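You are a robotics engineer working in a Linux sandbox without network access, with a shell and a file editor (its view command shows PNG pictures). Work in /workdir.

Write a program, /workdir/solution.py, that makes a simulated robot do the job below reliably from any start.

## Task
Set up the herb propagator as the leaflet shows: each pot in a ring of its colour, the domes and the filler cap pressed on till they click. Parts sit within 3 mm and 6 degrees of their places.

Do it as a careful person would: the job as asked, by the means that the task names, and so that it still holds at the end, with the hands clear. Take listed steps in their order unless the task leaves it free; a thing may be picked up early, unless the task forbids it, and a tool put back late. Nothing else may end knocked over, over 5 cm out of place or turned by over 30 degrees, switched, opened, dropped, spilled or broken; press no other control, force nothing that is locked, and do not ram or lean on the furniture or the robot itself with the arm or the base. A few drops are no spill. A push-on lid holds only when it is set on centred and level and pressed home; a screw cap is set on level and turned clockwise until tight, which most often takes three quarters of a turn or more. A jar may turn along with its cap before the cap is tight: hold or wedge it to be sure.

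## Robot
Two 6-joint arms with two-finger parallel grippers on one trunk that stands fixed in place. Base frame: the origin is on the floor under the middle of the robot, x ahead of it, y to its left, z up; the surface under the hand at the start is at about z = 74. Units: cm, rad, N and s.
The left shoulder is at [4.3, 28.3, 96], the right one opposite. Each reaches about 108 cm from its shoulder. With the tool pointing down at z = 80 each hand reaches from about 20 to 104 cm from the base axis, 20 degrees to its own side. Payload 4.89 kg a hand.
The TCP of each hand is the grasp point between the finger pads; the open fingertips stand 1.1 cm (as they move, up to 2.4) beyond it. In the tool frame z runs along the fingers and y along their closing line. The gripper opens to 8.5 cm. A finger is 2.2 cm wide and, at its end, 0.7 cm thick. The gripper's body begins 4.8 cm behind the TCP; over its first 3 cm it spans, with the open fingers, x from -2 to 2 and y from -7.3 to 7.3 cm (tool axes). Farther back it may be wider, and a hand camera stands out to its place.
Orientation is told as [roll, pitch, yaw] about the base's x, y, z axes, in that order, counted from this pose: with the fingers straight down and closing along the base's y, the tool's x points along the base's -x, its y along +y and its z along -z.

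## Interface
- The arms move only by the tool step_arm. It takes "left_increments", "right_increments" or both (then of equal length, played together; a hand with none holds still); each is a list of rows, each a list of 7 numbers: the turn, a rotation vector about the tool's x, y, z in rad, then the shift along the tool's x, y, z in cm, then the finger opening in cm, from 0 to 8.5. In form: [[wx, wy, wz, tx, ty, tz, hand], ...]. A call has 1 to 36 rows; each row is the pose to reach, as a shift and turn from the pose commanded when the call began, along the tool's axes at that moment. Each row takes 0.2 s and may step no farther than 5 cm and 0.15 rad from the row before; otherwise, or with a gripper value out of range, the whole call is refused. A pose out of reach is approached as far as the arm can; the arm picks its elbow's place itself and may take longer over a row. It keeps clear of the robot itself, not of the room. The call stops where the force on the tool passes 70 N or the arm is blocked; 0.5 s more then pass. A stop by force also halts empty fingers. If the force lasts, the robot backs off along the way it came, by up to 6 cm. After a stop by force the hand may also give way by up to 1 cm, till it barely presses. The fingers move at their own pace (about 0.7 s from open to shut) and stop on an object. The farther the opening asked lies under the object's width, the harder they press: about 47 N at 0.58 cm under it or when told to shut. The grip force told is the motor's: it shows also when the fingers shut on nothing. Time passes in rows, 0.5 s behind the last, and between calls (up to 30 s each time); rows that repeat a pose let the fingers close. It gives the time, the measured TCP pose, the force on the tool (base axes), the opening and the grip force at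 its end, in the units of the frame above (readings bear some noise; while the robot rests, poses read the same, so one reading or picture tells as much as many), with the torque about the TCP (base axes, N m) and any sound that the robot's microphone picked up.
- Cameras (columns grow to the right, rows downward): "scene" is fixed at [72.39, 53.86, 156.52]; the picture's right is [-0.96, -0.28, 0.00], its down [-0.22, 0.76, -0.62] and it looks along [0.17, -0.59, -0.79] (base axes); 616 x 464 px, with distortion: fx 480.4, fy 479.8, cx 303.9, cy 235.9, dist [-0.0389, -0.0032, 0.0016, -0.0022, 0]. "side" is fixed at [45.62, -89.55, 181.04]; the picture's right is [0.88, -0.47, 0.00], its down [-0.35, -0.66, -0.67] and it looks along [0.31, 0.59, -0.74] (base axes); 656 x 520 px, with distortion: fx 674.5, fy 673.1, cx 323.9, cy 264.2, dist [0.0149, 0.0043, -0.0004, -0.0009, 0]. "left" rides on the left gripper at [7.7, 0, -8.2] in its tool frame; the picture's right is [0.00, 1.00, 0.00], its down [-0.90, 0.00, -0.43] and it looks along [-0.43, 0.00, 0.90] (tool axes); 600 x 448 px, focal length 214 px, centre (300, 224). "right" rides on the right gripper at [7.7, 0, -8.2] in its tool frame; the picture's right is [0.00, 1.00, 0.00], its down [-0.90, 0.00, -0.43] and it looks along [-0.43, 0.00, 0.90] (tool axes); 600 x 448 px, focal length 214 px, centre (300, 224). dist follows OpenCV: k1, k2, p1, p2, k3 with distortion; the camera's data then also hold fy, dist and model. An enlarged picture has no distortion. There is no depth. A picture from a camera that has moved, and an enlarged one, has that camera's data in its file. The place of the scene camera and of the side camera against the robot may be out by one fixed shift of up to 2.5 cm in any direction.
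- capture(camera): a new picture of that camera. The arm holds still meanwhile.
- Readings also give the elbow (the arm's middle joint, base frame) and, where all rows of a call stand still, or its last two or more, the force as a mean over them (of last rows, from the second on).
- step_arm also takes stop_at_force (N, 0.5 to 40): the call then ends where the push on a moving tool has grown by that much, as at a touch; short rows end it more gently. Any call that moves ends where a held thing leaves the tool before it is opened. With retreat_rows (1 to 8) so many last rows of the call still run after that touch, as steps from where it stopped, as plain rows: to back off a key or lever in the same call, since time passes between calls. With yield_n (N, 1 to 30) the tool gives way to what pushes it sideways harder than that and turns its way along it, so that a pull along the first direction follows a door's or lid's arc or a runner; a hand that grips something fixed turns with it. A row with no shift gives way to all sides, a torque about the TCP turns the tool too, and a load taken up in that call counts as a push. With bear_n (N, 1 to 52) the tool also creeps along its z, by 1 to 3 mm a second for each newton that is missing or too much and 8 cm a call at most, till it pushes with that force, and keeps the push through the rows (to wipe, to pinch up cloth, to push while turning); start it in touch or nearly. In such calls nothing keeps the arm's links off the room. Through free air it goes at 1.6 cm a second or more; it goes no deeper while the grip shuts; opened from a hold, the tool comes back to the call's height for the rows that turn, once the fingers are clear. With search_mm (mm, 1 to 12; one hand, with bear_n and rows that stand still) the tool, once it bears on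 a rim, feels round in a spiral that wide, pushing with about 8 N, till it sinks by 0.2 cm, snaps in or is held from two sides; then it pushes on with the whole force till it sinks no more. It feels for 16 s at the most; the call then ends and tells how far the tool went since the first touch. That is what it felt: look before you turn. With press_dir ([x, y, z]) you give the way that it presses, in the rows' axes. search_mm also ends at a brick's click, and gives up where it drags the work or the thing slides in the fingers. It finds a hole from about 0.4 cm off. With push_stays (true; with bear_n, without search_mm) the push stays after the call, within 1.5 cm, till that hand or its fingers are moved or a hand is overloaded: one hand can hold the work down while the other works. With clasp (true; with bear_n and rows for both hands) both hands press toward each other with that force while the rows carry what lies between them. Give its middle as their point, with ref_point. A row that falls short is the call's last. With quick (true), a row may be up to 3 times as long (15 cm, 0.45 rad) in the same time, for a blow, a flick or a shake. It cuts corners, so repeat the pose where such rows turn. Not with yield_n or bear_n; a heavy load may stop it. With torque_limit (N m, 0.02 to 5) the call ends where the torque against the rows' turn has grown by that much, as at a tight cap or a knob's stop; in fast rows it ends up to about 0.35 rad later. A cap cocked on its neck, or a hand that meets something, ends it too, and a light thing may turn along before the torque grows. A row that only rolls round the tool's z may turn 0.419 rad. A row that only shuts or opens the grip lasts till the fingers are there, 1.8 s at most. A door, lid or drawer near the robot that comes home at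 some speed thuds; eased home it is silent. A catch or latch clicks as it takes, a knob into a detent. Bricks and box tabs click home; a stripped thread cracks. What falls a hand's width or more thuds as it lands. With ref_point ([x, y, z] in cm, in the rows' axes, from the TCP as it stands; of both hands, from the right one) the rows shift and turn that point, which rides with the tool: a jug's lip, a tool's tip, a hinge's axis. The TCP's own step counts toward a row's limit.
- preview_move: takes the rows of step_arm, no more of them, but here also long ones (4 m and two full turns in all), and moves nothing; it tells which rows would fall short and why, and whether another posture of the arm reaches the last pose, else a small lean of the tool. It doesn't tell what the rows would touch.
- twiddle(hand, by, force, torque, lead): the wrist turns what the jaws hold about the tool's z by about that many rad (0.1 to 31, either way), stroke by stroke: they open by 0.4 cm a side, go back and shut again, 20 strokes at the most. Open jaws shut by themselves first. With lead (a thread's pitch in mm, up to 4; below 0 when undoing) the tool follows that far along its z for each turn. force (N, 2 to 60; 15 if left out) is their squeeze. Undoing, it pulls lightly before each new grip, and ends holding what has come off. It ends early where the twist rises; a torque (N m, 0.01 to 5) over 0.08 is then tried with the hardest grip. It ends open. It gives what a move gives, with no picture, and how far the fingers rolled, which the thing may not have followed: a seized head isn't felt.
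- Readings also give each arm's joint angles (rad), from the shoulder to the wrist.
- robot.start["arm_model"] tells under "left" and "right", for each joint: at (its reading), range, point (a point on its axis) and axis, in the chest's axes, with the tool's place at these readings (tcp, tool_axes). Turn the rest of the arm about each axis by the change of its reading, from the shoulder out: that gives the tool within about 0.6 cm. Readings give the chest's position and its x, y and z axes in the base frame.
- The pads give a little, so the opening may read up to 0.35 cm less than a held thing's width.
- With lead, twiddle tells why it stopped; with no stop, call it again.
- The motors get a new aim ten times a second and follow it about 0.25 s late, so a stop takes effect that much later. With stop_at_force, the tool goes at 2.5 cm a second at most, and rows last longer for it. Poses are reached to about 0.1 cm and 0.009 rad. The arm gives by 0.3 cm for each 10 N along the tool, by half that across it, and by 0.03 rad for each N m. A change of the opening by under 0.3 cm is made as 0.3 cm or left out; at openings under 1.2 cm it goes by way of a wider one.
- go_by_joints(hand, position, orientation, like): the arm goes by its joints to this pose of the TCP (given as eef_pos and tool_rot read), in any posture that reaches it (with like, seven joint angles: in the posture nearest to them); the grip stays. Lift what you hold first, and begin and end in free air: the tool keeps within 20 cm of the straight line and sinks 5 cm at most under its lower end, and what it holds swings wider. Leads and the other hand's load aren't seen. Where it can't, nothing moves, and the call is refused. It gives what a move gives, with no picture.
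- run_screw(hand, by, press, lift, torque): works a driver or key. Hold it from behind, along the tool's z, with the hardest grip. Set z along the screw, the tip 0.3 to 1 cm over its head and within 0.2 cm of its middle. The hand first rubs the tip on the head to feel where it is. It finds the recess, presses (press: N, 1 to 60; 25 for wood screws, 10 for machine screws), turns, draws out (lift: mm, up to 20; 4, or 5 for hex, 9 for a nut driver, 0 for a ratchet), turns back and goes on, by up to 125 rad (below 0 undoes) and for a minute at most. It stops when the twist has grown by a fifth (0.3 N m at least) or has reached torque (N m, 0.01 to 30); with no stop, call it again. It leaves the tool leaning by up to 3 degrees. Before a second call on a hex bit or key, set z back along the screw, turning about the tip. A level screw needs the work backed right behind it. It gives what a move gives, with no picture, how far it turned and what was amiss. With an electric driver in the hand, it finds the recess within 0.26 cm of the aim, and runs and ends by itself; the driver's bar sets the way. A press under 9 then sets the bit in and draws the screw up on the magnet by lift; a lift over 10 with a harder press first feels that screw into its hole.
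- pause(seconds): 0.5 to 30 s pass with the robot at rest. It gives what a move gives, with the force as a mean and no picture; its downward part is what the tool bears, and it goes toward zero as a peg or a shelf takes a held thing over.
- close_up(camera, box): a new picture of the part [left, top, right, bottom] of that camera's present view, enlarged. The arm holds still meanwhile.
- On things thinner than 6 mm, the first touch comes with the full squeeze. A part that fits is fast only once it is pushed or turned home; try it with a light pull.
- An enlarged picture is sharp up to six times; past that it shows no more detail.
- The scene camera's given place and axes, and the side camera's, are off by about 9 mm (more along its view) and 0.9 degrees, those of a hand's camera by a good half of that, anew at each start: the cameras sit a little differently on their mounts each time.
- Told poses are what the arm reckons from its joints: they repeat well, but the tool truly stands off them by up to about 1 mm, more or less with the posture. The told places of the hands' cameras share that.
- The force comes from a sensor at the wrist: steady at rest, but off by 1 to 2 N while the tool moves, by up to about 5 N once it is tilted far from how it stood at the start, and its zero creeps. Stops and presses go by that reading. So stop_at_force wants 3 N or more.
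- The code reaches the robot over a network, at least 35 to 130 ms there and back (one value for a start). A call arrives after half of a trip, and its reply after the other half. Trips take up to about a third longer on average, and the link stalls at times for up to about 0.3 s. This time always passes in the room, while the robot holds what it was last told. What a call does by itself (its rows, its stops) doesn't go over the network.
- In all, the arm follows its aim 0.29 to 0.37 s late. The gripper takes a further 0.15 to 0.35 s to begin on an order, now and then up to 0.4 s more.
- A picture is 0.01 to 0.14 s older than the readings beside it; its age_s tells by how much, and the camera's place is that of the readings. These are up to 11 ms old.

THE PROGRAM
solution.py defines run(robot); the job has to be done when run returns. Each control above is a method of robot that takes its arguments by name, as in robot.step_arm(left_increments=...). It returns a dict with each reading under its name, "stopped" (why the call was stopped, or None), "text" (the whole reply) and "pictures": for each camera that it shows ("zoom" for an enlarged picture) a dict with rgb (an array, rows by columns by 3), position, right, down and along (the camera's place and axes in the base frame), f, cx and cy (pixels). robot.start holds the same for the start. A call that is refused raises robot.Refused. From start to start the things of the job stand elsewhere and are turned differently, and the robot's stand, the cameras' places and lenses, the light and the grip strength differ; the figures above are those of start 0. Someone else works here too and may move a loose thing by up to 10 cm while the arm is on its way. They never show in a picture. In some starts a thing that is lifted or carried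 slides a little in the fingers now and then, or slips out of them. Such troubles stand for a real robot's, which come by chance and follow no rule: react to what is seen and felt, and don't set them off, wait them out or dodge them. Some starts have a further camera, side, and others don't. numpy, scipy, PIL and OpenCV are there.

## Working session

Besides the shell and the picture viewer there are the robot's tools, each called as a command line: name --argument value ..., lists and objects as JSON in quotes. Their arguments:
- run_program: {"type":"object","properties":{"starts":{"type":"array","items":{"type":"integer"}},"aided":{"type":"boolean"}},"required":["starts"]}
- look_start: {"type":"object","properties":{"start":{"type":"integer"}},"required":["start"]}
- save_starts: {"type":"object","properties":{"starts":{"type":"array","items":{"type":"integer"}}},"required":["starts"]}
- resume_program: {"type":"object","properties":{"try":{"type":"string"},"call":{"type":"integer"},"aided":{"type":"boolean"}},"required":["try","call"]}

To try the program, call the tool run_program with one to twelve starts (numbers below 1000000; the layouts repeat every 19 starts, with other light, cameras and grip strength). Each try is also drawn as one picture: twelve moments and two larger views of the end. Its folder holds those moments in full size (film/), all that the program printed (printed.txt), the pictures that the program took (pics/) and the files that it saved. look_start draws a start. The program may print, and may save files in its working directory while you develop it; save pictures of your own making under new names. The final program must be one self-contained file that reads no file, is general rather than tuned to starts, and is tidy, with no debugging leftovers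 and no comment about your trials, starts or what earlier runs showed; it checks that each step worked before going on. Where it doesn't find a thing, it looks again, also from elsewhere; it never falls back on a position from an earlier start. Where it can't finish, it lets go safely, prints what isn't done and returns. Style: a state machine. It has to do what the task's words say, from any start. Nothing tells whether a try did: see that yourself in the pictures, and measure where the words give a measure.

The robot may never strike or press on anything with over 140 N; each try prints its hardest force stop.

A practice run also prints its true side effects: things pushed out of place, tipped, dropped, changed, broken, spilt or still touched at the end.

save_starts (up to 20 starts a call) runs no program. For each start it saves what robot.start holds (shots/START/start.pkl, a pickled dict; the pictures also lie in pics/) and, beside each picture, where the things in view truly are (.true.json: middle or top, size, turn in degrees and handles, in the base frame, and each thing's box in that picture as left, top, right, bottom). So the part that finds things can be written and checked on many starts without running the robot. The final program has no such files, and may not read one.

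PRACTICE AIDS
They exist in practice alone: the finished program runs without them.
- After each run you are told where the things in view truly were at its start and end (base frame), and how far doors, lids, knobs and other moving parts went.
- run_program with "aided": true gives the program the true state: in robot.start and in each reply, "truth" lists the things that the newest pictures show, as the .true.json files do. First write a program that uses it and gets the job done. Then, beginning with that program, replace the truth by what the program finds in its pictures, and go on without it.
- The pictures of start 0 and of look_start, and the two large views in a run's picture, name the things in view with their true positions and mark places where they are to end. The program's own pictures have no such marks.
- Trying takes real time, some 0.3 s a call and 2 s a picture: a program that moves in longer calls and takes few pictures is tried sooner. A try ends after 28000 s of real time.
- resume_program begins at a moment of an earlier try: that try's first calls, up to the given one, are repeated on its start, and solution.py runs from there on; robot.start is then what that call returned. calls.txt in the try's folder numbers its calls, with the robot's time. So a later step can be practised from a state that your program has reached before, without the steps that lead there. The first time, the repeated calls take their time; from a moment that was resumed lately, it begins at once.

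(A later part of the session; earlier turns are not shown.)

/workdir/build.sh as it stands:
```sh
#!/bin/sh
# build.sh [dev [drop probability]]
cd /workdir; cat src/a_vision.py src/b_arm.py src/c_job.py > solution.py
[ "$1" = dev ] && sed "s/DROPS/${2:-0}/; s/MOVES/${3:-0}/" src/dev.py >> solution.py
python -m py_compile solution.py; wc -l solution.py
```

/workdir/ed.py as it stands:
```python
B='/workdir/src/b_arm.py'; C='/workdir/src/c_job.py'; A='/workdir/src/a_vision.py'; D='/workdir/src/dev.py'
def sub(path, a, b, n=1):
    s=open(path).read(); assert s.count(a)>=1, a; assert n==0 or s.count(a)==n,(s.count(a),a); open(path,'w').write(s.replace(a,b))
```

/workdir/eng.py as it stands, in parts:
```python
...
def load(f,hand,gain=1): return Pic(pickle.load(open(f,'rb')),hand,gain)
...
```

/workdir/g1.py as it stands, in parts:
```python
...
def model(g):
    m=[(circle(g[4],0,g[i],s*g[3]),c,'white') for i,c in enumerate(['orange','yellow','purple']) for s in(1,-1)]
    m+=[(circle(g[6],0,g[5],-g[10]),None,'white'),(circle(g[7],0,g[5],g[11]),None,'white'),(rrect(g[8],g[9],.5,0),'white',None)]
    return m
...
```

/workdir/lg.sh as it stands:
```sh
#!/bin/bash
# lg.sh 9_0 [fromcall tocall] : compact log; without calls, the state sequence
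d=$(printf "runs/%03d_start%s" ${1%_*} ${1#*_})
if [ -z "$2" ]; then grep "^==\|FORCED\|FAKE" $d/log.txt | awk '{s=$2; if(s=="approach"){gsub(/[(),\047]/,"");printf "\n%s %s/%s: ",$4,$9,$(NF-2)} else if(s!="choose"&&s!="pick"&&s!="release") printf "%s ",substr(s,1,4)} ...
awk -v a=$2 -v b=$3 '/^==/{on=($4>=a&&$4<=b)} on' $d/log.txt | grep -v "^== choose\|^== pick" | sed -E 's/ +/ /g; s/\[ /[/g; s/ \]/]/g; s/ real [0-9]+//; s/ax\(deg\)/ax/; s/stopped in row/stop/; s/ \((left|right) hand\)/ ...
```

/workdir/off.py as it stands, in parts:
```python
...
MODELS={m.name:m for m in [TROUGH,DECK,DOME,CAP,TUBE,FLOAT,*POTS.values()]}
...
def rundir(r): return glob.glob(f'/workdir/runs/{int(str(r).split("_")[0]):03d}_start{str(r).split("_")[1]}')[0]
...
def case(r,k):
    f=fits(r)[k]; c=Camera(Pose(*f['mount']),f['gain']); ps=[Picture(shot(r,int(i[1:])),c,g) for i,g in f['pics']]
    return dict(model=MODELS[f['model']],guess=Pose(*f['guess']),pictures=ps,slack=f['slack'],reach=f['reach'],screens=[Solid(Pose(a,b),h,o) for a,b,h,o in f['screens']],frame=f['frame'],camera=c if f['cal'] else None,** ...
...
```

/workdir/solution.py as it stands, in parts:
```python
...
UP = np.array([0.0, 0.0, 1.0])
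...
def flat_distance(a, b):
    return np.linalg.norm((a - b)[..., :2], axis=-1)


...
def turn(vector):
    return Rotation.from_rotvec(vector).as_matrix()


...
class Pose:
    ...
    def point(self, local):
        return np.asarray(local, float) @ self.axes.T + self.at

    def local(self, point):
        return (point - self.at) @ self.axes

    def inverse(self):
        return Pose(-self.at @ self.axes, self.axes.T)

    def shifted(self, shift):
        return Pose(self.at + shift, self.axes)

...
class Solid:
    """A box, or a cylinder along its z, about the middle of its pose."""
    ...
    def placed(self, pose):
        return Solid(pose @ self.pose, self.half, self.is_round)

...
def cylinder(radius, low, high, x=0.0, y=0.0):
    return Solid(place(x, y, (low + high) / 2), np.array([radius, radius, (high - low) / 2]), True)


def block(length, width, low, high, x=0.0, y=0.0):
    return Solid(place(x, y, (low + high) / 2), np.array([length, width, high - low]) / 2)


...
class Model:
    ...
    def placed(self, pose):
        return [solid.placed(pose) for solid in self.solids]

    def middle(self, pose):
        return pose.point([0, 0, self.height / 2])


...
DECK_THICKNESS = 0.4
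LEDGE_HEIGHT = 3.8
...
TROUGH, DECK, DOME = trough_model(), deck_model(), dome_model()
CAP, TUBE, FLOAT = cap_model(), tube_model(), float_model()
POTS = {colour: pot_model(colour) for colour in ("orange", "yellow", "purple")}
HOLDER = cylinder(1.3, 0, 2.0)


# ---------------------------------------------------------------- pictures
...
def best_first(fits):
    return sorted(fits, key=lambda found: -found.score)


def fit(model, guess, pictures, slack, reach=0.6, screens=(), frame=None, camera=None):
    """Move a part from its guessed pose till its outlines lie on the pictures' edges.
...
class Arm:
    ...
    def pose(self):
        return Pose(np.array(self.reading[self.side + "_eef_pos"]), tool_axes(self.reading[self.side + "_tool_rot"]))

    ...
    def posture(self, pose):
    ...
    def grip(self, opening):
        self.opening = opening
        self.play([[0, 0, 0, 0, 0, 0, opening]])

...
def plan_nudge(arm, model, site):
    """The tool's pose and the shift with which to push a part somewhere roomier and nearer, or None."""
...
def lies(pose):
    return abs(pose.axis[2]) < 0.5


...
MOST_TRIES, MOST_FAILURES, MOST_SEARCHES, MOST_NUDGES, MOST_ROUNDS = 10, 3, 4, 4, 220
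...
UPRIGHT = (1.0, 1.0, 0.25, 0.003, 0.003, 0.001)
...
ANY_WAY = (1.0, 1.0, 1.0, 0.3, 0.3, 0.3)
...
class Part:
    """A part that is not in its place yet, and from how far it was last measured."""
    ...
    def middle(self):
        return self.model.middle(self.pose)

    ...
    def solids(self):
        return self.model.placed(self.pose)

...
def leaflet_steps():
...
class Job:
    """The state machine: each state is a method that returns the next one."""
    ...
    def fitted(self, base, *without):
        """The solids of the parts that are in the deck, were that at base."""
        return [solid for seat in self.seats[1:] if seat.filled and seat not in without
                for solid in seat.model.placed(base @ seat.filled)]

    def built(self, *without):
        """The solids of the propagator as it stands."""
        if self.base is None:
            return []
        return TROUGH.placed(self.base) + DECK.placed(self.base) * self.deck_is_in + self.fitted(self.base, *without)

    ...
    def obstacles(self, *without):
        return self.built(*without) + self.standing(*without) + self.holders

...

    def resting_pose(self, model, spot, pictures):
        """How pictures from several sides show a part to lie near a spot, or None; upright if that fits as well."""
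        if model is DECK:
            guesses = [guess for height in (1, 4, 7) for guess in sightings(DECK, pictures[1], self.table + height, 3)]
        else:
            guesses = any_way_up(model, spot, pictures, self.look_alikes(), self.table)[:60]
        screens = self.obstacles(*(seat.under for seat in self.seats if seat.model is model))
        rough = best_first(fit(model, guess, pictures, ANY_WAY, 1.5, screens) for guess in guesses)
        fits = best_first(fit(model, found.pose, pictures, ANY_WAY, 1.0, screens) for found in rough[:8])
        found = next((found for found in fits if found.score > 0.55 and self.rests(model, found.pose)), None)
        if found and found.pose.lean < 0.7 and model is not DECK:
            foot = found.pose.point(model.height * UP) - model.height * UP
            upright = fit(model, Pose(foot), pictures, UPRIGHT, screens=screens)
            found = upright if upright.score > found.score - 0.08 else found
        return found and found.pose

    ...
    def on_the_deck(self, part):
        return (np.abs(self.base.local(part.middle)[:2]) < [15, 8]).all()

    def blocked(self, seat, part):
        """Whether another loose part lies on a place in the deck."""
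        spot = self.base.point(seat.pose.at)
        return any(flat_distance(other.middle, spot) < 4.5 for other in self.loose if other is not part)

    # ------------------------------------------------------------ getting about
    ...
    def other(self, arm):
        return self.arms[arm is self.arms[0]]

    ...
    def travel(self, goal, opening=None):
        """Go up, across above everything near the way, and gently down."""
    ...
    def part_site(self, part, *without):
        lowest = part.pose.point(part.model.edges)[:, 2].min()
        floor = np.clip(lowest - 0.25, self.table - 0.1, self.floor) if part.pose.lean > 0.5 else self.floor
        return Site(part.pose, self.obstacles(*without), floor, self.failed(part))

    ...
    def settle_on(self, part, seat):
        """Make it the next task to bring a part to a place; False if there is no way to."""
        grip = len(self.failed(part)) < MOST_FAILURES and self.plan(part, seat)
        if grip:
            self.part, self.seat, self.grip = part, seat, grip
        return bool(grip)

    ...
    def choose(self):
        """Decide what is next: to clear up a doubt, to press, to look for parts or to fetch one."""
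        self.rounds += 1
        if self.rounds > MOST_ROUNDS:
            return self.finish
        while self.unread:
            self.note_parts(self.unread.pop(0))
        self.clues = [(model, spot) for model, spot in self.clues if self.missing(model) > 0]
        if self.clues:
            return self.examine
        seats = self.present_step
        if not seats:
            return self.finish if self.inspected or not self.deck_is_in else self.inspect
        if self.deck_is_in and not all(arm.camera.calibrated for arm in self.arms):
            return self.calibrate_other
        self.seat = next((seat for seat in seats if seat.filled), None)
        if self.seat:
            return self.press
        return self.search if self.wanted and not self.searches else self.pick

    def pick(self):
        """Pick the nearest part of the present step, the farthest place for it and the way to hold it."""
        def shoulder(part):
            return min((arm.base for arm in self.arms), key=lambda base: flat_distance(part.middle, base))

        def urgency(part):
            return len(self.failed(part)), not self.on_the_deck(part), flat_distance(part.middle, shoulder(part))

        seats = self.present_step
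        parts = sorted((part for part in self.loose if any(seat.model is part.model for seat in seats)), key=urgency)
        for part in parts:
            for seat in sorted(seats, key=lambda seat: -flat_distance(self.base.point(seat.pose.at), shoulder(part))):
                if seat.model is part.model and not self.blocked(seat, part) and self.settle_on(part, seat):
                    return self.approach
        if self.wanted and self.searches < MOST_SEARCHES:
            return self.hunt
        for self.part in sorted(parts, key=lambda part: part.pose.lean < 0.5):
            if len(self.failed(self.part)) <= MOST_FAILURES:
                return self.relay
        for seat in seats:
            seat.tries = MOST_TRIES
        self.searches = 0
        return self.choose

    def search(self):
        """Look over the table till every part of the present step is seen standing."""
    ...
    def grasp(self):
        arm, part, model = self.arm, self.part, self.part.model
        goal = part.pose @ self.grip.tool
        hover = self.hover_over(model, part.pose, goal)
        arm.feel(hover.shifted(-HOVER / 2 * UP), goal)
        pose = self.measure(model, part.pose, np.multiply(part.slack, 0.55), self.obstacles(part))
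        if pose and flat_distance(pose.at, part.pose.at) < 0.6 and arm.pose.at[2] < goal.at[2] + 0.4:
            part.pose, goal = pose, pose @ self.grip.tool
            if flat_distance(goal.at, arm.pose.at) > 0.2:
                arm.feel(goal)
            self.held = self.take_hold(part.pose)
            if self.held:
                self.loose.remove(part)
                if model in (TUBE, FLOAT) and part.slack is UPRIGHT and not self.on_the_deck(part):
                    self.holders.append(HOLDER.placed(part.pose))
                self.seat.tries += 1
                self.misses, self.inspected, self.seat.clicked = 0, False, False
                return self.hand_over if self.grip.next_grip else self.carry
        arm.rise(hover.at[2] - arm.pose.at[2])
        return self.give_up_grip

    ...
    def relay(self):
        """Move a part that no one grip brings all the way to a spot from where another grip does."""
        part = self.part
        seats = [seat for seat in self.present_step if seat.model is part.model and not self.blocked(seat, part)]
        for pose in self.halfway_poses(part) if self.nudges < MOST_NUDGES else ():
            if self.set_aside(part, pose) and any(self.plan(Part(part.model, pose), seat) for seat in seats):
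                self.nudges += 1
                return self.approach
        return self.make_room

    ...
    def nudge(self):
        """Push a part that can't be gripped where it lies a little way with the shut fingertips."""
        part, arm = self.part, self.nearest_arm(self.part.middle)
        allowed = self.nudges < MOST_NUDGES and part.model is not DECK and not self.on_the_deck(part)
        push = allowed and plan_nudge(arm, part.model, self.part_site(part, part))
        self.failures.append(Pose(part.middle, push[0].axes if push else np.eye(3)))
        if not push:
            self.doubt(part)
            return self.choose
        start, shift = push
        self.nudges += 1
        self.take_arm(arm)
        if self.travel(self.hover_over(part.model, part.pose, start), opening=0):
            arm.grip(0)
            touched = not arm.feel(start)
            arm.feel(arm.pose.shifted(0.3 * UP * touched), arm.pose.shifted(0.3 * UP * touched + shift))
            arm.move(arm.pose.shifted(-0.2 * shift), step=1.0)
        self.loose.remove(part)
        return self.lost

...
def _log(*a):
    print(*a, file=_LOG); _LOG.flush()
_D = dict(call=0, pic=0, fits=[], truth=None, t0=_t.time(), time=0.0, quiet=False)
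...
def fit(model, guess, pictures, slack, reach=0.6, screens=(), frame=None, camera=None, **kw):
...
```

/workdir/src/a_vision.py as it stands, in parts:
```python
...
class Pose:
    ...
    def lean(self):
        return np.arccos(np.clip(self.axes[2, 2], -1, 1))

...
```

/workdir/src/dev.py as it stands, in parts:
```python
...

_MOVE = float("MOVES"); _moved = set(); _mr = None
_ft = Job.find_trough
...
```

```bash
cd /workdir && cat > /tmp/p.py <<'EOF'
from ed import *
sub(A,'''HOLDER = cylinder(1.3, 0, 2.0)
''','''HOLDER = cylinder(1.3, 0, 2.0)
UNDER_DECK = block(29.2, 15.2, -LEDGE_HEIGHT, -DECK_THICKNESS)
''')
sub(C,'''    def resting_pose(self, model, spot, pictures):''','''    def sunk(self, model, pose):
        """Whether a part at that pose would be under the deck or inside something that is fitted."""
        surface = pose.point(model.surface(0.8))
        return self.deck_is_in and (UNDER_DECK.placed(self.base).distance(model.middle(pose)) < 0
                                    or any(solid.distance(surface).min() < -0.9 for solid in self.built()))

    def resting_pose(self, model, spot, pictures):''')
sub(C,'''        rough = best_first(fit(model, guess, pictures, ANY_WAY, 1.5, screens) for guess in guesses)
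        fits = best_first(fit(model, found.pose, pictures, ANY_WAY, 1.0, screens) for found in rough[:8])
''','''        for reach in (1.5, 1.0):
            fits = [fit(model, guess, pictures, ANY_WAY, reach, screens) for guess in guesses]
            fits = best_first(found for found in fits if not self.sunk(model, found.pose))
            guesses = [found.pose for found in fits[:8]]
''')
sub(C,'''    def blocked(self, seat, part):
        """Whether another loose part lies on a place in the deck."""
        spot = self.base.point(seat.pose.at)
        return any(flat_distance(other.middle, spot) < 4.5 for other in self.loose if other is not part)
''','''    def in_holder(self, part):
        return part.model in (TUBE, FLOAT) and part.slack is UPRIGHT and not self.on_the_deck(part)

    def open_seats(self, part):
        """The places of the present step that take a part and on which no other loose part lies."""
        others = [other.middle for other in self.loose if other is not part]
        return [seat for seat in self.present_step if seat.model is part.model
                and all(flat_distance(other, self.base.point(seat.pose.at)) > 4.5 for other in others)]
''')
sub(C,'''        seats = self.present_step
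        parts = sorted((part for part in self.loose if any(seat.model is part.model for seat in seats)), key=urgency)
        for part in parts:
            for seat in sorted(seats, key=lambda seat: -flat_distance(self.base.point(seat.pose.at), shoulder(part))):
                if seat.model is part.model and not self.blocked(seat, part) and self.settle_on(part, seat):
                    return self.approach
''','''        parts = sorted(filter(self.open_seats, self.loose), key=urgency)
        for part in parts:
            distance = {seat: flat_distance(self.base.point(seat.pose.at), shoulder(part))
                        for seat in self.open_seats(part)}
            for seat in sorted(distance, key=distance.get, reverse=True):
                if self.settle_on(part, seat):
                    return self.approach
''')
sub(C,'''        for seat in seats:
            seat.tries = MOST_TRIES
''','''        for seat in self.present_step:
            seat.tries = MOST_TRIES
''')
sub(C,'''                if model in (TUBE, FLOAT) and part.slack is UPRIGHT and not self.on_the_deck(part):
''','''                if self.in_holder(part):
''')
sub(C,'''        part = self.part
        seats = [seat for seat in self.present_step if seat.model is part.model and not self.blocked(seat, part)]
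''','''        part, seats = self.part, self.open_seats(self.part)
''')
sub(C,'''        allowed = self.nudges < MOST_NUDGES and part.model is not DECK and not self.on_the_deck(part)
        push = allowed and plan_nudge(arm, part.model, self.part_site(part, part))
''','''        stays = part.model is DECK or self.on_the_deck(part) or self.in_holder(part)
        push = self.nudges < MOST_NUDGES and not stays and plan_nudge(arm, part.model, self.part_site(part, part))
''')
EOF
PYTHONPATH=. python /tmp/p.py; grep -n "blocked" src/*.py; ./build.sh; awk 'length>120' solution.py
cat > /tmp/ex2.py <<'EOF'
exec(open('/workdir/off.py').read())
import ast
def stub(scr):
    J=Job.__new__(Job); J.steps=leaflet_steps(); J.seats=sum(J.steps,[]); J.loose=[];J.holders=[];J.table=74.
    J.base=scr[0].pose@TROUGH.solids[0].pose.inverse(); J.seats[0].filled=J.seats[0].pose
    J.fitted=lambda base,*w:[s for s in scr[6:] if (np.abs(J.base.local(s.pose.at)[:2])<[15,8]).all()]
    return J
R=pickle.load(open('/tmp/h14.pkl','rb')); n=0
for r,k,name,v,s,err,off,z,l in R:
    if s<0.55: continue
    f=fits(r)[k]; scr=[Solid(Pose(a,b),h,o) for a,b,h,o in f['screens']]
    J=stub(scr); n+=1
    if J.sunk(MODELS[name],Pose(*f['pose'])): print('sunk',r,k,name,'s%.2f err%.1f z%.0f l%.0f'%(s,err,z,l))
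print(n)
for r,k,name,v,s,err,off,z,l in R:
    if r=='40_89' and name=='dome':
        c=case(r,k); J=stub(c['screens'])
        for seat in J.seats[2:8]: pass
        pots=[x for seat in J.seats[2:8] for x in seat.model.placed(J.base@seat.pose)]
        f0=J.fitted; J.fitted=lambda base,*w:f0(base)+([] if w else pots)
        L=open(rundir(r)+'/log.txt').read().split('\n== '); b=next(b for b in L if 'fit%d dome'%k in b)
        spot=np.array(ast.literal_eval(re.search(r'clues (\[.*\])',b).group(1))[0][1])
        p=J.resting_pose(DOME,spot,c['pictures']); print(k,spot,p and (DOME.middle(p),np.degrees(p.lean)),flush=True)
EOF
OMP_NUM_THREADS=1 python /tmp/ex2.py
```

```text
1976 solution.py
sunk 28_46 298 float s0.64 err2.1 z77 l116
sunk 28_50 229 dome s0.80 err9.9 z76 l93
sunk 40_89 202 dome s0.79 err-1.0 z76 l88
sunk 40_89 207 dome s0.78 err-1.0 z76 l88
sunk 40_89 219 dome s0.78 err-1.0 z76 l92
sunk 40_89 225 dome s0.80 err-1.0 z76 l93
sunk 40_89 240 dome s0.87 err-1.0 z76 l87
sunk 40_89 244 dome s0.89 err-1.0 z76 l91
163
192 [80.3 -9.1 82.7] None
202 [88.5 -8.2 79.8] None
207 [ 88.8 -14.3  76.3] None
219 [ 88.8 -13.3  76.1] None
225 [ 85.3 -16.3  75.8] None
240 [ 88.9 -15.6  76.1] None
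244 [ 86.8 -16.1  76.1] None
```

```bash
cd /workdir && mkdir -p bak/v41 && cp src/*.py bak/v41/ && cp solution.py bak/v41/solution_clean.py && cat > /tmp/p.py <<'EOF'
from ed import *
sub(D,'''_MOVE = float("MOVES")''','''_ins = Job.insert
def insert(s):
    if _DROP == -6 and s.seat.model is DOME and s.seat in s.seats and s.seat.tries == 1 and _D.get("drops", 0) < 2 and _rng.random() < 0.15 + 0.15 * sum(x.done for x in s.steps[3]):
        a = s.arm; back = a.pose; part = Part(DOME, s.base @ s.seat.target)
        for _ in range(50):
            at = back.at + turn(_rng.uniform(0, 6.3) * UP)[:, 0] * _rng.uniform(7, 22)
            goal = Pose(np.r_[at[:2], s.table + 12], turn(np.r_[_rng.normal(size=2), 0] * 0.2) @ back.axes)
            if 73 < at[0] < 98 and a.posture(goal).stretch < 79 and min(x.distance(goal.at - 4 * UP) for x in s.obstacles()) > 4.5: break
        s.travel(goal); a.grip(DOME.width + 1.5); s.held = None; s.travel(back.shifted(4 * UP))
        _log("      FORCED THROW", goal.at); _D["drops"] = _D.get("drops", 0) + 1; s.part = part; return s.check
    return _ins(s)
Job.insert = insert
_MOVE = float("MOVES")''')
EOF
PYTHONPATH=. python /tmp/p.py; ./build.sh dev -6 0
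```

```text
2141 solution.py
```

run_program --starts '[89,2,5,11,14,17]' --aided true

```text
start 89: the program ran to its end; ended at 1025 s after 597 calls; force stops 0; side effects: none; picture: runs/041_start89/film.png
truly, at the start (base frame, cm): propagator trough middle [83.6, -4.0, 76.1], turned -89.0 degrees; gauge tube middle [83.0, 19.3, 78.2], turned -90.0 degrees; red-tipped float middle [76.0, 19.3, 79.3], turned -90.0 degrees; pot deck middle [88.5, 32.5, 75.8], turned 0.0 degrees; orange basil pot middle [108.9, -38.6, 76.7], turned -8.0 degrees; orange basil pot middle [90.4, -34.4, 77.1], turned -88.0 degrees; yellow parsley pot middle [90.6, -41.4, 77.1], turned 161.0 degrees; yellow parsley pot middle [99.6, -28.5, 77.1], turned 57.0 degrees; purple chive pot middle [99.0, -39.1, 77.1], turned -25.0 degrees; purple chive pot middle [90.2, -25.8, 77.1], turned -88.0 degrees; clear dome middle [82.6, -26.1, 76.8], turned -88.0 degrees; clear dome middle [82.8, -34.7, 76.8], turned -88.0 degrees; blue filler cap middle [90.0, 19.3, 75.6], turned -90.0 degrees; clear dome middle [83.1, -43.3, 76.8], turned -88.0 degrees; clear dome middle [75.0, -26.3, 76.8], turned -88.0 degrees; clear dome middle [75.2, -34.9, 76.8], turned -88.0 degrees
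truly, at the end (base frame, cm): propagator trough middle [83.6, -4.2, 76.1], turned -90.0 degrees; gauge tube middle [87.4, -16.1, 78.4], turned -109.0 degrees; red-tipped float middle [87.3, -16.2, 79.3], turned -122.0 degrees; pot deck middle [83.7, -4.3, 78.8], turned -90.0 degrees; orange basil pot middle [80.0, 6.0, 77.5], turned 22.0 degrees; orange basil pot middle [87.2, 6.1, 77.5], turned -59.0 degrees; yellow parsley pot middle [87.3, -1.5, 77.5], turned 152.0 degrees; yellow parsley pot middle [80.1, -1.6, 77.5], turned 58.0 degrees; purple chive pot middle [80.1, -9.1, 77.5], turned 5.0 degrees; purple chive pot middle [87.3, -9.2, 77.5], turned -28.0 degrees; clear dome middle [87.3, -9.2, 82.0], turned -33.0 degrees; clear dome middle [80.1, -9.1, 82.0], turned -43.0 degrees; blue filler cap middle [80.2, -16.1, 78.2], turned 150.0 degrees; clear dome middle [80.0, 6.0, 82.0], turned -54.0 degrees; clear dome middle [80.1, -1.6, 82.0], turned 97.0 degrees; clear dome middle [87.3, -1.5, 82.0], turned -45.0 degrees
The propagator is set up.
approach:21 grasp:20 carry:20 align:18 insert:18 check:17 press:7 check_others:7 search:3 inspect:3 examine:8 hunt:1 relay:2 make_room:2 fetch_rake:2 rake:2 put_down:2 hand_over:1 drops 2 moves 0 sim 1024 real 1355 calls 597

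start 2: the program ran to its end; ended at 948 s after 563 calls; force stops 0; side effects: none; picture: runs/041_start2/film.png
truly, at the start (base frame, cm): propagator trough middle [82.8, 6.9, 76.1], turned -92.0 degrees; gauge tube middle [83.0, 30.6, 78.2], turned -89.0 degrees; red-tipped float middle [76.0, 30.5, 79.3], turned -89.0 degrees; pot deck middle [88.3, 43.9, 75.8], turned 1.0 degrees; orange basil pot middle [102.3, -26.9, 77.1], turned 92.0 degrees; orange basil pot middle [111.3, -34.6, 76.7], turned -55.0 degrees; yellow parsley pot middle [94.1, -38.9, 76.7], turned 44.0 degrees; yellow parsley pot middle [98.9, -14.9, 77.1], turned -90.0 degrees; purple chive pot middle [109.8, -22.1, 76.7], turned -7.0 degrees; purple chive pot middle [91.3, -14.9, 77.1], turned -90.0 degrees; clear dome middle [83.7, -14.9, 76.8], turned -90.0 degrees; clear dome middle [83.7, -23.5, 76.8], turned -90.0 degrees; blue filler cap middle [90.0, 30.7, 75.6], turned -89.0 degrees; clear dome middle [83.7, -32.1, 76.8], turned -90.0 degrees; clear dome middle [76.1, -14.9, 76.8], turned -90.0 degrees; clear dome middle [76.1, -23.5, 76.8], turned -90.0 degrees
truly, at the end (base frame, cm): propagator trough middle [82.7, 6.9, 76.1], turned -92.0 degrees; gauge tube middle [85.8, -5.1, 78.4], turned -117.0 degrees; red-tipped float middle [85.8, -5.2, 79.3], turned -119.0 degrees; pot deck middle [82.7, 6.8, 78.8], turned -92.0 degrees; orange basil pot middle [86.8, 17.0, 77.5], turned 120.0 degrees; orange basil pot middle [79.6, 17.3, 77.5], turned 7.0 degrees; yellow parsley pot middle [86.4, 9.4, 77.5], turned 70.0 degrees; yellow parsley pot middle [79.3, 9.8, 77.5], turned -82.0 degrees; purple chive pot middle [78.9, 2.1, 77.5], turned 10.0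 degrees; purple chive pot middle [86.1, 1.9, 77.5], turned -62.0 degrees; clear dome middle [78.9, 2.1, 82.0], turned -2.0 degrees; clear dome middle [79.3, 9.8, 82.0], turned 75.0 degrees; blue filler cap middle [78.6, -4.8, 78.2], turned -52.0 degrees; clear dome middle [86.1, 1.9, 82.0], turned -95.0 degrees; clear dome middle [79.6, 17.3, 82.0], turned -66.0 degrees; clear dome middle [86.4, 9.4, 82.0], turned -73.0 degrees
The propagator is set up.
approach:18 grasp:18 carry:18 align:18 insert:18 check:17 press:7 check_others:7 search:3 inspect:3 examine:5 hunt:2 hand_over:2 drops 2 moves 0 sim 948 real 1218 calls 563

start 5: the program ran to its end; ended at 994 s after 577 calls; force stops 0; side effects: none; picture: runs/041_start5/film.png
truly, at the start (base frame, cm): propagator trough middle [85.0, -3.0, 76.1], turned -90.0 degrees; gauge tube middle [83.0, 19.3, 78.2], turned -90.0 degrees; red-tipped float middle [76.0, 19.3, 79.3], turned -90.0 degrees; pot deck middle [88.5, 32.5, 75.8], turned 0.0 degrees; orange basil pot middle [111.9, -46.1, 76.7], turned 177.0 degrees; orange basil pot middle [95.9, -32.6, 77.1], turned -80.0 degrees; yellow parsley pot middle [90.9, -40.3, 77.1], turned 5.0 degrees; yellow parsley pot middle [106.5, -36.1, 76.7], turned 80.0 degrees; purple chive pot middle [98.9, -42.1, 77.1], turned -90.0 degrees; purple chive pot middle [91.3, -24.9, 77.1], turned -90.0 degrees; clear dome middle [83.7, -24.9, 76.8], turned -90.0 degrees; clear dome middle [83.7, -33.5, 76.8], turned -90.0 degrees; blue filler cap middle [90.0, 19.3, 75.6], turned -90.0 degrees; clear dome middle [83.7, -42.1, 76.8], turned -90.0 degrees; clear dome middle [76.1, -24.9, 76.8], turned -90.0 degrees; clear dome middle [76.1, -33.5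, 76.8], turned -90.0 degrees
truly, at the end (base frame, cm): propagator trough middle [85.1, -3.0, 76.1], turned -90.0 degrees; gauge tube middle [88.8, -14.8, 78.4], turned -105.0 degrees; red-tipped float middle [88.8, -14.8, 79.3], turned -115.0 degrees; pot deck middle [85.2, -3.0, 78.8], turned -90.0 degrees; orange basil pot middle [81.5, 7.4, 77.5], turned 162.0 degrees; orange basil pot middle [88.7, 7.5, 77.5], turned 31.0 degrees; yellow parsley pot middle [88.8, -0.2, 77.5], turned 20.0 degrees; yellow parsley pot middle [81.5, -0.2, 77.5], turned 45.0 degrees; purple chive pot middle [81.6, -7.8, 77.5], turned -70.0 degrees; purple chive pot middle [88.8, -7.8, 77.5], turned -54.0 degrees; clear dome middle [81.5, -0.2, 82.0], turned -53.0 degrees; clear dome middle [81.6, -7.8, 82.0], turned 83.0 degrees; blue filler cap middle [81.6, -14.8, 78.2], turned 155.0 degrees; clear dome middle [81.5, 7.4, 82.0], turned -52.0 degrees; clear dome middle [88.8, -7.8, 82.0], turned -130.0 degrees; clear dome middle [88.8, -0.2, 82.0], turned -39.0 degrees
The propagator is set up.
approach:18 grasp:18 carry:18 align:18 insert:18 check:17 press:7 check_others:7 search:3 inspect:3 examine:4 hunt:2 hand_over:2 drops 2 moves 0 sim 994 real 1297 calls 577

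start 11: the program ran to its end; ended at 1183 s after 818 calls; force stops 0; side effects: pp dome0 on the floor; picture: runs/041_start11/film.png
truly, at the start (base frame, cm): propagator trough middle [82.7, -8.4, 76.1], turned -89.0 degrees; gauge tube middle [83.0, 14.3, 78.2], turned -90.0 degrees; red-tipped float middle [76.0, 14.3, 79.3], turned -90.0 degrees; pot deck middle [88.5, 27.5, 75.8], turned 0.0 degrees; orange basil pot middle [112.1, -49.0, 76.7], turned -151.0 degrees; orange basil pot middle [96.4, -41.5, 77.1], turned 156.0 degrees; yellow parsley pot middle [111.4, -35.6, 76.7], turned 65.0 degrees; yellow parsley pot middle [98.9, -29.9, 77.1], turned -90.0 degrees; purple chive pot middle [95.7, -53.8, 76.7], turned -3.0 degrees; purple chive pot middle [85.1, -54.7, 76.7], turned 178.0 degrees; clear dome middle [83.7, -29.9, 76.8], turned -90.0 degrees; clear dome middle [83.7, -38.5, 76.8], turned -90.0 degrees; blue filler cap middle [90.0, 14.3, 75.6], turned -90.0 degrees; clear dome middle [83.7, -47.1, 76.8], turned -90.0 degrees; clear dome middle [76.1, -29.9, 76.8], turned -90.0 degrees; clear dome middle [76.1, -38.5, 76.8], turned -90.0 degrees
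truly, at the end (base frame, cm): propagator trough middle [82.7, -8.4, 76.1], turned -89.0 degrees; gauge tube middle [86.6, -20.2, 78.4], turned -115.0 degrees; red-tipped float middle [86.7, -20.3, 79.3], turned -84.0 degrees; pot deck middle [82.8, -8.4, 78.8], turned -89.0 degrees; orange basil pot middle [79.0, 1.9, 77.5], turned -156.0 degrees; orange basil pot middle [86.1, 2.1, 77.5], turned -178.0 degrees; yellow parsley pot middle [79.1, -5.8, 77.5], turned 37.0 degrees; yellow parsley pot middle [86.3, -5.6, 77.5], turned -71.0 degrees; purple chive pot middle [79.3, -13.2, 77.5], turned 22.0 degrees; purple chive pot middle [86.5, -13.1, 77.5], turned -130.0 degrees; clear dome middle [-8.3, 67.3, 2.3], turned 73.0 degrees; clear dome middle [79.3, -13.2, 82.0], turned 113.0 degrees; blue filler cap middle [79.4, -20.3, 78.2], turned -84.0 degrees; clear dome middle [79.0, 1.9, 82.0], turned -53.0 degrees; clear dome middle [86.5, -13.1, 82.0], turned -83.0 degrees; clear dome middle [86.1, 2.1, 82.0], turned -55.0 degrees
Not done: dome on the pot in the front yellow ring
approach:18 grasp:17 carry:17 align:17 insert:17 check:16 press:6 check_others:6 search:3 inspect:3 examine:5 hunt:4 hand_over:1 relay:2 make_room:2 fetch_rake:2 nudge:2 drops 2 moves 0 sim 1183 real 1507 calls 818

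start 14: the program ran to its end; ended at 1180 s after 686 calls; force stops 0; side effects: none; picture: runs/041_start14/film.png
truly, at the start (base frame, cm): propagator trough middle [85.0, 2.0, 76.1], turned -90.0 degrees; gauge tube middle [82.5, 25.4, 78.2], turned -90.0 degrees; red-tipped float middle [75.5, 25.4, 79.3], turned -90.0 degrees; pot deck middle [87.9, 38.6, 75.8], turned 0.0 degrees; orange basil pot middle [99.3, -24.9, 77.1], turned -79.0 degrees; orange basil pot middle [91.0, -28.4, 77.1], turned -90.0 degrees; yellow parsley pot middle [91.9, -44.6, 76.7], turned -120.0 degrees; yellow parsley pot middle [107.7, -21.0, 76.7], turned -40.0 degrees; purple chive pot middle [107.6, -41.8, 76.7], turned 126.0 degrees; purple chive pot middle [91.0, -19.8, 77.1], turned -90.0 degrees; clear dome middle [83.4, -19.9, 76.8], turned -90.0 degrees; clear dome middle [83.5, -28.5, 76.8], turned -90.0 degrees; blue filler cap middle [89.5, 25.5, 75.6], turned -90.0 degrees; clear dome middle [83.5, -37.1, 76.8], turned -90.0 degrees; clear dome middle [75.8, -19.9, 76.8], turned -90.0 degrees; clear dome middle [75.9, -28.5, 76.8], turned -90.0 degrees
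truly, at the end (base frame, cm): propagator trough middle [85.0, 2.0, 76.1], turned -90.0 degrees; gauge tube middle [88.8, -9.7, 78.4], turned -109.0 degrees; red-tipped float middle [88.8, -9.6, 79.3], turned -114.0 degrees; pot deck middle [85.1, 2.1, 78.8], turned -90.0 degrees; orange basil pot middle [81.6, 12.5, 77.5], turned -60.0 degrees; orange basil pot middle [88.8, 12.5, 77.5], turned -74.0 degrees; yellow parsley pot middle [88.8, 4.8, 77.5], turned 15.0 degrees; yellow parsley pot middle [81.6, 4.8, 77.5], turned -65.0 degrees; purple chive pot middle [81.6, -2.7, 77.5], turned 151.0 degrees; purple chive pot middle [88.8, -2.7, 77.5], turned -122.0 degrees; clear dome middle [81.6, 4.8, 82.0], turned 55.0 degrees; clear dome middle [81.6, -2.7, 82.0], turned 106.0 degrees; blue filler cap middle [81.6, -9.7, 78.2], turned -74.0 degrees; clear dome middle [81.6, 12.5, 82.0], turned -50.0 degrees; clear dome middle [88.8, -2.7, 82.0], turned 160.0 degrees; clear dome middle [88.8, 4.8, 82.0], turned -33.0 degrees
The propagator is set up.
approach:24 grasp:23 carry:27 align:24 insert:24 put_down:1 inspect:5 examine:8 check:17 press:7 check_others:7 search:2 lost:3 hunt:4 hand_over:3 drops 2 moves 0 sim 1180 real 1534 calls 686

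start 17: the program ran to its end; ended at 1079 s after 581 calls; force stops 0; side effects: none; picture: runs/041_start17/film.png
truly, at the start (base frame, cm): propagator trough middle [83.2, 7.1, 76.1], turned -87.0 degrees; gauge tube middle [83.0, 29.3, 78.2], turned -90.0 degrees; red-tipped float middle [76.0, 29.3, 79.3], turned -90.0 degrees; pot deck middle [88.5, 42.5, 75.8], turned 0.0 degrees; orange basil pot middle [96.2, -25.7, 77.1], turned -135.0 degrees; orange basil pot middle [108.1, -18.8, 76.7], turned -96.0 degrees; yellow parsley pot middle [111.3, -38.0, 76.7], turned -43.0 degrees; yellow parsley pot middle [110.3, -26.9, 76.7], turned -156.0 degrees; purple chive pot middle [93.7, -33.5, 77.1], turned -38.0 degrees; purple chive pot middle [90.4, -15.9, 77.1], turned -91.0 degrees; clear dome middle [82.8, -15.7, 76.8], turned -91.0 degrees; clear dome middle [82.6, -24.3, 76.8], turned -91.0 degrees; blue filler cap middle [90.0, 29.3, 75.6], turned -90.0 degrees; clear dome middle [82.5, -32.9, 76.8], turned -91.0 degrees; clear dome middle [75.2, -15.6, 76.8], turned -91.0 degrees; clear dome middle [75.0, -24.2, 76.8], turned -91.0 degrees
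truly, at the end (base frame, cm): propagator trough middle [83.3, 7.0, 76.1], turned -87.0 degrees; gauge tube middle [87.5, -4.6, 78.4], turned -112.0 degrees; red-tipped float middle [87.4, -4.6, 79.3], turned -114.0 degrees; pot deck middle [83.2, 6.9, 78.8], turned -87.0 degrees; orange basil pot middle [86.3, 17.5, 77.5], turned -36.0 degrees; orange basil pot middle [79.0, 17.2, 77.5], turned -75.0 degrees; yellow parsley pot middle [86.7, 9.9, 77.5], turned 14.0 degrees; yellow parsley pot middle [79.5, 9.5, 77.5], turned -172.0 degrees; purple chive pot middle [87.2, 2.3, 77.5], turned -74.0 degrees; purple chive pot middle [79.9, 1.9, 77.5], turned -60.0 degrees; clear dome middle [87.2, 2.3, 82.0], turned -34.0 degrees; clear dome middle [96.0, 1.3, 76.4], turned -10.0 degrees; blue filler cap middle [80.3, -5.0, 78.2], turned -67.0 degrees; clear dome middle [79.0, 17.2, 82.0], turned -57.0 degrees; clear dome middle [86.7, 9.9, 82.0], turned -68.0 degrees; clear dome middle [86.3, 17.5, 82.0], turned -62.0 degrees
Not done: dome on the pot in the front yellow ring; dome on the pot in the front purple ring
approach:19 grasp:19 carry:18 align:18 insert:18 check:15 press:5 check_others:5 search:2 inspect:4 examine:16 hunt:1 put_down:1 give_up_grip:2 relay:7 make_room:7 fetch_rake:7 nudge:7 drops 2 moves 0 sim 1079 real 1419 calls 581
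```

```bash
cd /workdir; cat > ev.sh <<'EOF'
#!/bin/bash
# ev.sh RUN_START : from the first forced event on, states with clues, best fits and grips
d=$(printf "runs/%03d_start%s" ${1%_*} ${1#*_})
awk '/FORCED/{on=1} on' $d/log.txt | sed -E 's/ +/ /g; s/\[ /[/g; s/ \]/]/g' | awk '
function flush(){ if(best!=""){printf " {%s}", best}; best=""; bs=0 }
/^==/{flush(); s=$2; if(s=="examine"||s=="approach"||s=="nudge"||s=="hunt"||s=="search") printf "\n%s@%s", s, $4; else if(s!="choose"&&s!="pick"&&s!="make_room"&&s!="fetch_rake") printf " %s", substr(s,1,4); next}
/FORCED/{printf " <%s>", $0; next}
/^ clues/{match($0,/\[[-0-9., ]+\]/); printf " %s", substr($0,RSTART,RLENGTH); next}
/^ grip/{match($0,/cost [0-9.]+/); c=substr($0,RSTART,RLENGTH); match($0,/\[[^]]*\] lean.*/); printf " %s %s %s", $2, c, substr($0,RSTART,RLENGTH); next}
/^ fit/&&s=="examine"&&$2!="deck"{match($0,/ s[0-9.]+/); v=substr($0,RSTART+2,RLENGTH-2)+0; if(v>bs){bs=v; match($0,/\[[^]]*\]/); p=substr($0,RSTART,RLENGTH); e=""; if(match($0,/ERR.*/)) e=substr($0,RSTART); best=$1" s"v" "p" "e}}' | cut -c1-${2:-170}
EOF
chmod +x ev.sh; ./ev.sh 41_17; echo; echo ======; ./ev.sh 41_11 | head -24
```

```text
 < FORCED THROW [80.9 8.81 86.04]> chec insp
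examine@216 [86.3, 17.7, 82.0] {fit113 s0.39 [87.21 12.54 83.35] ERR [6.53 28.37 7.66] tilt 0 }
search@224
hunt@265
examine@271 [83.8, 7.8, 76.5] {fit123 s0.29 [85.7 6.02 77.85] ERR [0.58 21.14 1.29] tilt 0 }
approach@278 right cost 1.47 [75.04 -24.13 74.34] lean 0  gras carr alig inse carr alig inse put_ insp
examine@314 [75.1, -24.2, 77.3] {fit149 s0.95 [74.39 -24.4 74.4] ERR [0.09 0.09 -0.] tilt 0 }
examine@320 [86.3, 17.8, 79.6] {fit158 s0.63 [86.31 14.16 85.42] ERR [1.29 29.75 7.5] tilt 0 }
approach@328 left cost 5.46 [87.66 13.76 83.09] lean 120 HANDOVER gras give
examine@334 [84.9, 13.4, 81.9] {fit176 s0.9 [84.48 6.83 78.59] ERR [0.88 22.53 4.08] tilt 0 }
examine@341 [83.2, 6.8, 80.8] {fit179 s0.95 [84.29 5.51 78.76] ERR [0.78 21.92 4.17] tilt 0 }
approach@348 left cost 1.23 [74.38 -24.42 74.39] lean 0  gras carr alig inse chec pres chec
approach@371 left cost 1.18 [75.18 -15.53 74.34] lean 0  gras carr alig inse chec pres chec
approach@393 right cost 1.24 [82.54 -32.86 74.34] lean 0  gras carr alig inse chec pres chec
approach@415 right cost 1.54 [82.69 -24.27 74.34] lean 0  gras carr alig inse < FORCED THROW [95.79 1.02 86.04]> chec insp
examine@439 [87.2, 2.4, 82.0] {fit246 s0.86 [91.12 1.18 76.5] ERR [-2.54 -0.18 0.58] tilt 0 }
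examine@446 [93.5, 1.5, 77.0] {fit261 s0.96 [98.53 2.47 74.74] ERR [1.22 0.49 0.29] tilt 0 }
approach@453 right cost 1.53 [82.84 -15.78 74.34] lean 0  gras carr alig inse chec pres chec rela
nudge@475
examine@475 [83.1, 6.9, 80.8] {fit280 s0.96 [83.53 6.47 77.79] ERR [-3.27 -3.47 -1.81] tilt 0 } rela
nudge@482
examine@482 [96.0, 1.5, 76.3] {fit290 s0.93 [90.9 2.85 76.67] ERR [-2.72 1.5 0.47] tilt 0 } rela
nudge@489
examine@489 [93.3, 1.9, 76.9] {fit304 s0.96 [98.79 2.59 75.04] ERR [1.33 0.53 0.46] tilt 0 }
approach@496 left cost 5.80 [98.79 2.59 75.04] lean 41  gras give
examine@504 [97.2, 1.9, 76.9] {fit310 s0.93 [98.38 0.91 74.62] ERR [1.14 -0.21 0.27] tilt 0 } rela
nudge@512
examine@512 [83.3, 6.4, 80.2] {fit320 s0.96 [83.33 6.34 77.85] ERR [-3.39 -3.59 -1.75] tilt 0 } rela
nudge@519
examine@519 [83.3, 6.3, 80.3] {fit330 s0.96 [83.41 6.3 77.84] ERR [-3.34 -3.61 -1.76] tilt 0 } rela
nudge@526
examine@526 [83.3, 6.3, 80.2] {fit340 s0.96 [83.41 6.21 77.85] ERR [-3.35 -3.65 -1.75] tilt 0 } rela
nudge@533
examine@533 [96.0, 1.2, 76.4] {fit351 s0.94 [96.83 -0.42 74.47] ERR [0.38 -0.86 0.26] tilt 0 }
approach@540 left cost 0.73 [82.92 29.23 74.34] lean 0  gras carr alig inse chec
approach@557 left cost 0.90 [76. 29.19 74.32] lean 0  gras carr alig inse chec insp fini

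======
 < FORCED THROW [73.49 7.96 86.07]> chec insp
approach@289 right cost 1.16 [83.7 -47.05 74.37] lean 0  gras carr alig inse chec pres chec
approach@311 right cost 1.29 [83.69 -29.95 74.37] lean 0  gras carr alig inse < FORCED THROW [73.73 7.99 86.07]> chec insp
examine@335 [79.0, -5.8, 82.0]
search@342
hunt@383
examine@389 [64.8, 8.2, 76.6] {fit192 s0.92 [64.58 7.95 78.3] ERR [0.05 -0.05 0.03] tilt 145 }
approach@395 left cost 2.38 [64.58 7.95 78.3] lean 145 HANDOVER gras hand carr alig inse chec pres chec rela
nudge@428
examine@428 [116.8, -3.8, 76.8] {fit215 s0.67 [123.27 -3.71 77.17] ERR [37.8 -3.67 -3.95] tilt 0 }
examine@434 [123.9, -1.6, 78.0] {fit223 s0.71 [123.92 -3.32 76.79] ERR [37.1 7.71 -6.37] tilt 0 } rela
nudge@440
examine@440 [123.6, -5.4, 75.6] {fit235 s0.57 [121. -4.2 78.79] ERR [35.34 -4.16 -2.22] tilt 0 }
search@446
hunt@487
hunt@584
hunt@681
approach@778 right cost 0.74 [82.92 14.37 74.36] lean 0  gras carr alig inse chec
approach@795 right cost 0.82 [75.94 14.37 74.37] lean 0  gras carr alig inse chec insp fini
```

```bash
cd /workdir; ./lg.sh 41_14 | cut -c1-130; grep -n "left the tool\|thud" runs/041_start14/log.txt | sed -E 's/ +/ /g' | cut -c1-170
```

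```text
find find 
36 deck/the: 
38 deck/the: gras carr alig inse chec cali 
68 filler/in: gras carr alig inse carr alig inse carr alig inse carr alig inse put_ insp exam 
122 filler/in: gras carr alig inse carr alig inse chec pres chec sear 
158 yellow/yellow: gras carr lost hunt exam 
178 orange/orange: gras carr lost hunt exam 
214 purple/purple: gras carr lost hunt exam 
255 yellow/yellow: gras hand carr alig inse chec 
355 dome/yellow: gras carr alig inse chec pres chec insp 
383 dome/orange: gras carr alig inse THRO chec insp exam sear hunt exam 
496 dome/purple: gras hand carr alig inse chec pres chec 
551 dome/yellow: gras carr alig inse THRO chec insp exam exam 
591 dome/purple: gras hand carr alig inse chec pres chec 
661 float/gauge: gras carr alig inse chec insp fini 

266: #165 278s r 5rows [ 91.41 -44.72 88.78] [ 0. 0.31 -2.88] F [0.0, -0.2, 0.6] gap 4.52 0.1 ['stopped in row 5 (right hand): the held thing left the tool; the comma']
306: #185 308s r 5rows [ 90.35 -28.81 88.63] [ 0. 0.4 -2.71] F [0.0, 0.0, 0.8] gap 4.32 0.1 ['stopped in row 5 (right hand): the held thing left the tool; the comma']
371: #223 367s r 10rows [88.43 -4.34 88.62] [0. 0.19 2.97] F [0.4, -1.3, 1.0] gap 4.32 0.0 ['stopped in row 9 (right hand): the held thing left the tool; the comma']
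```

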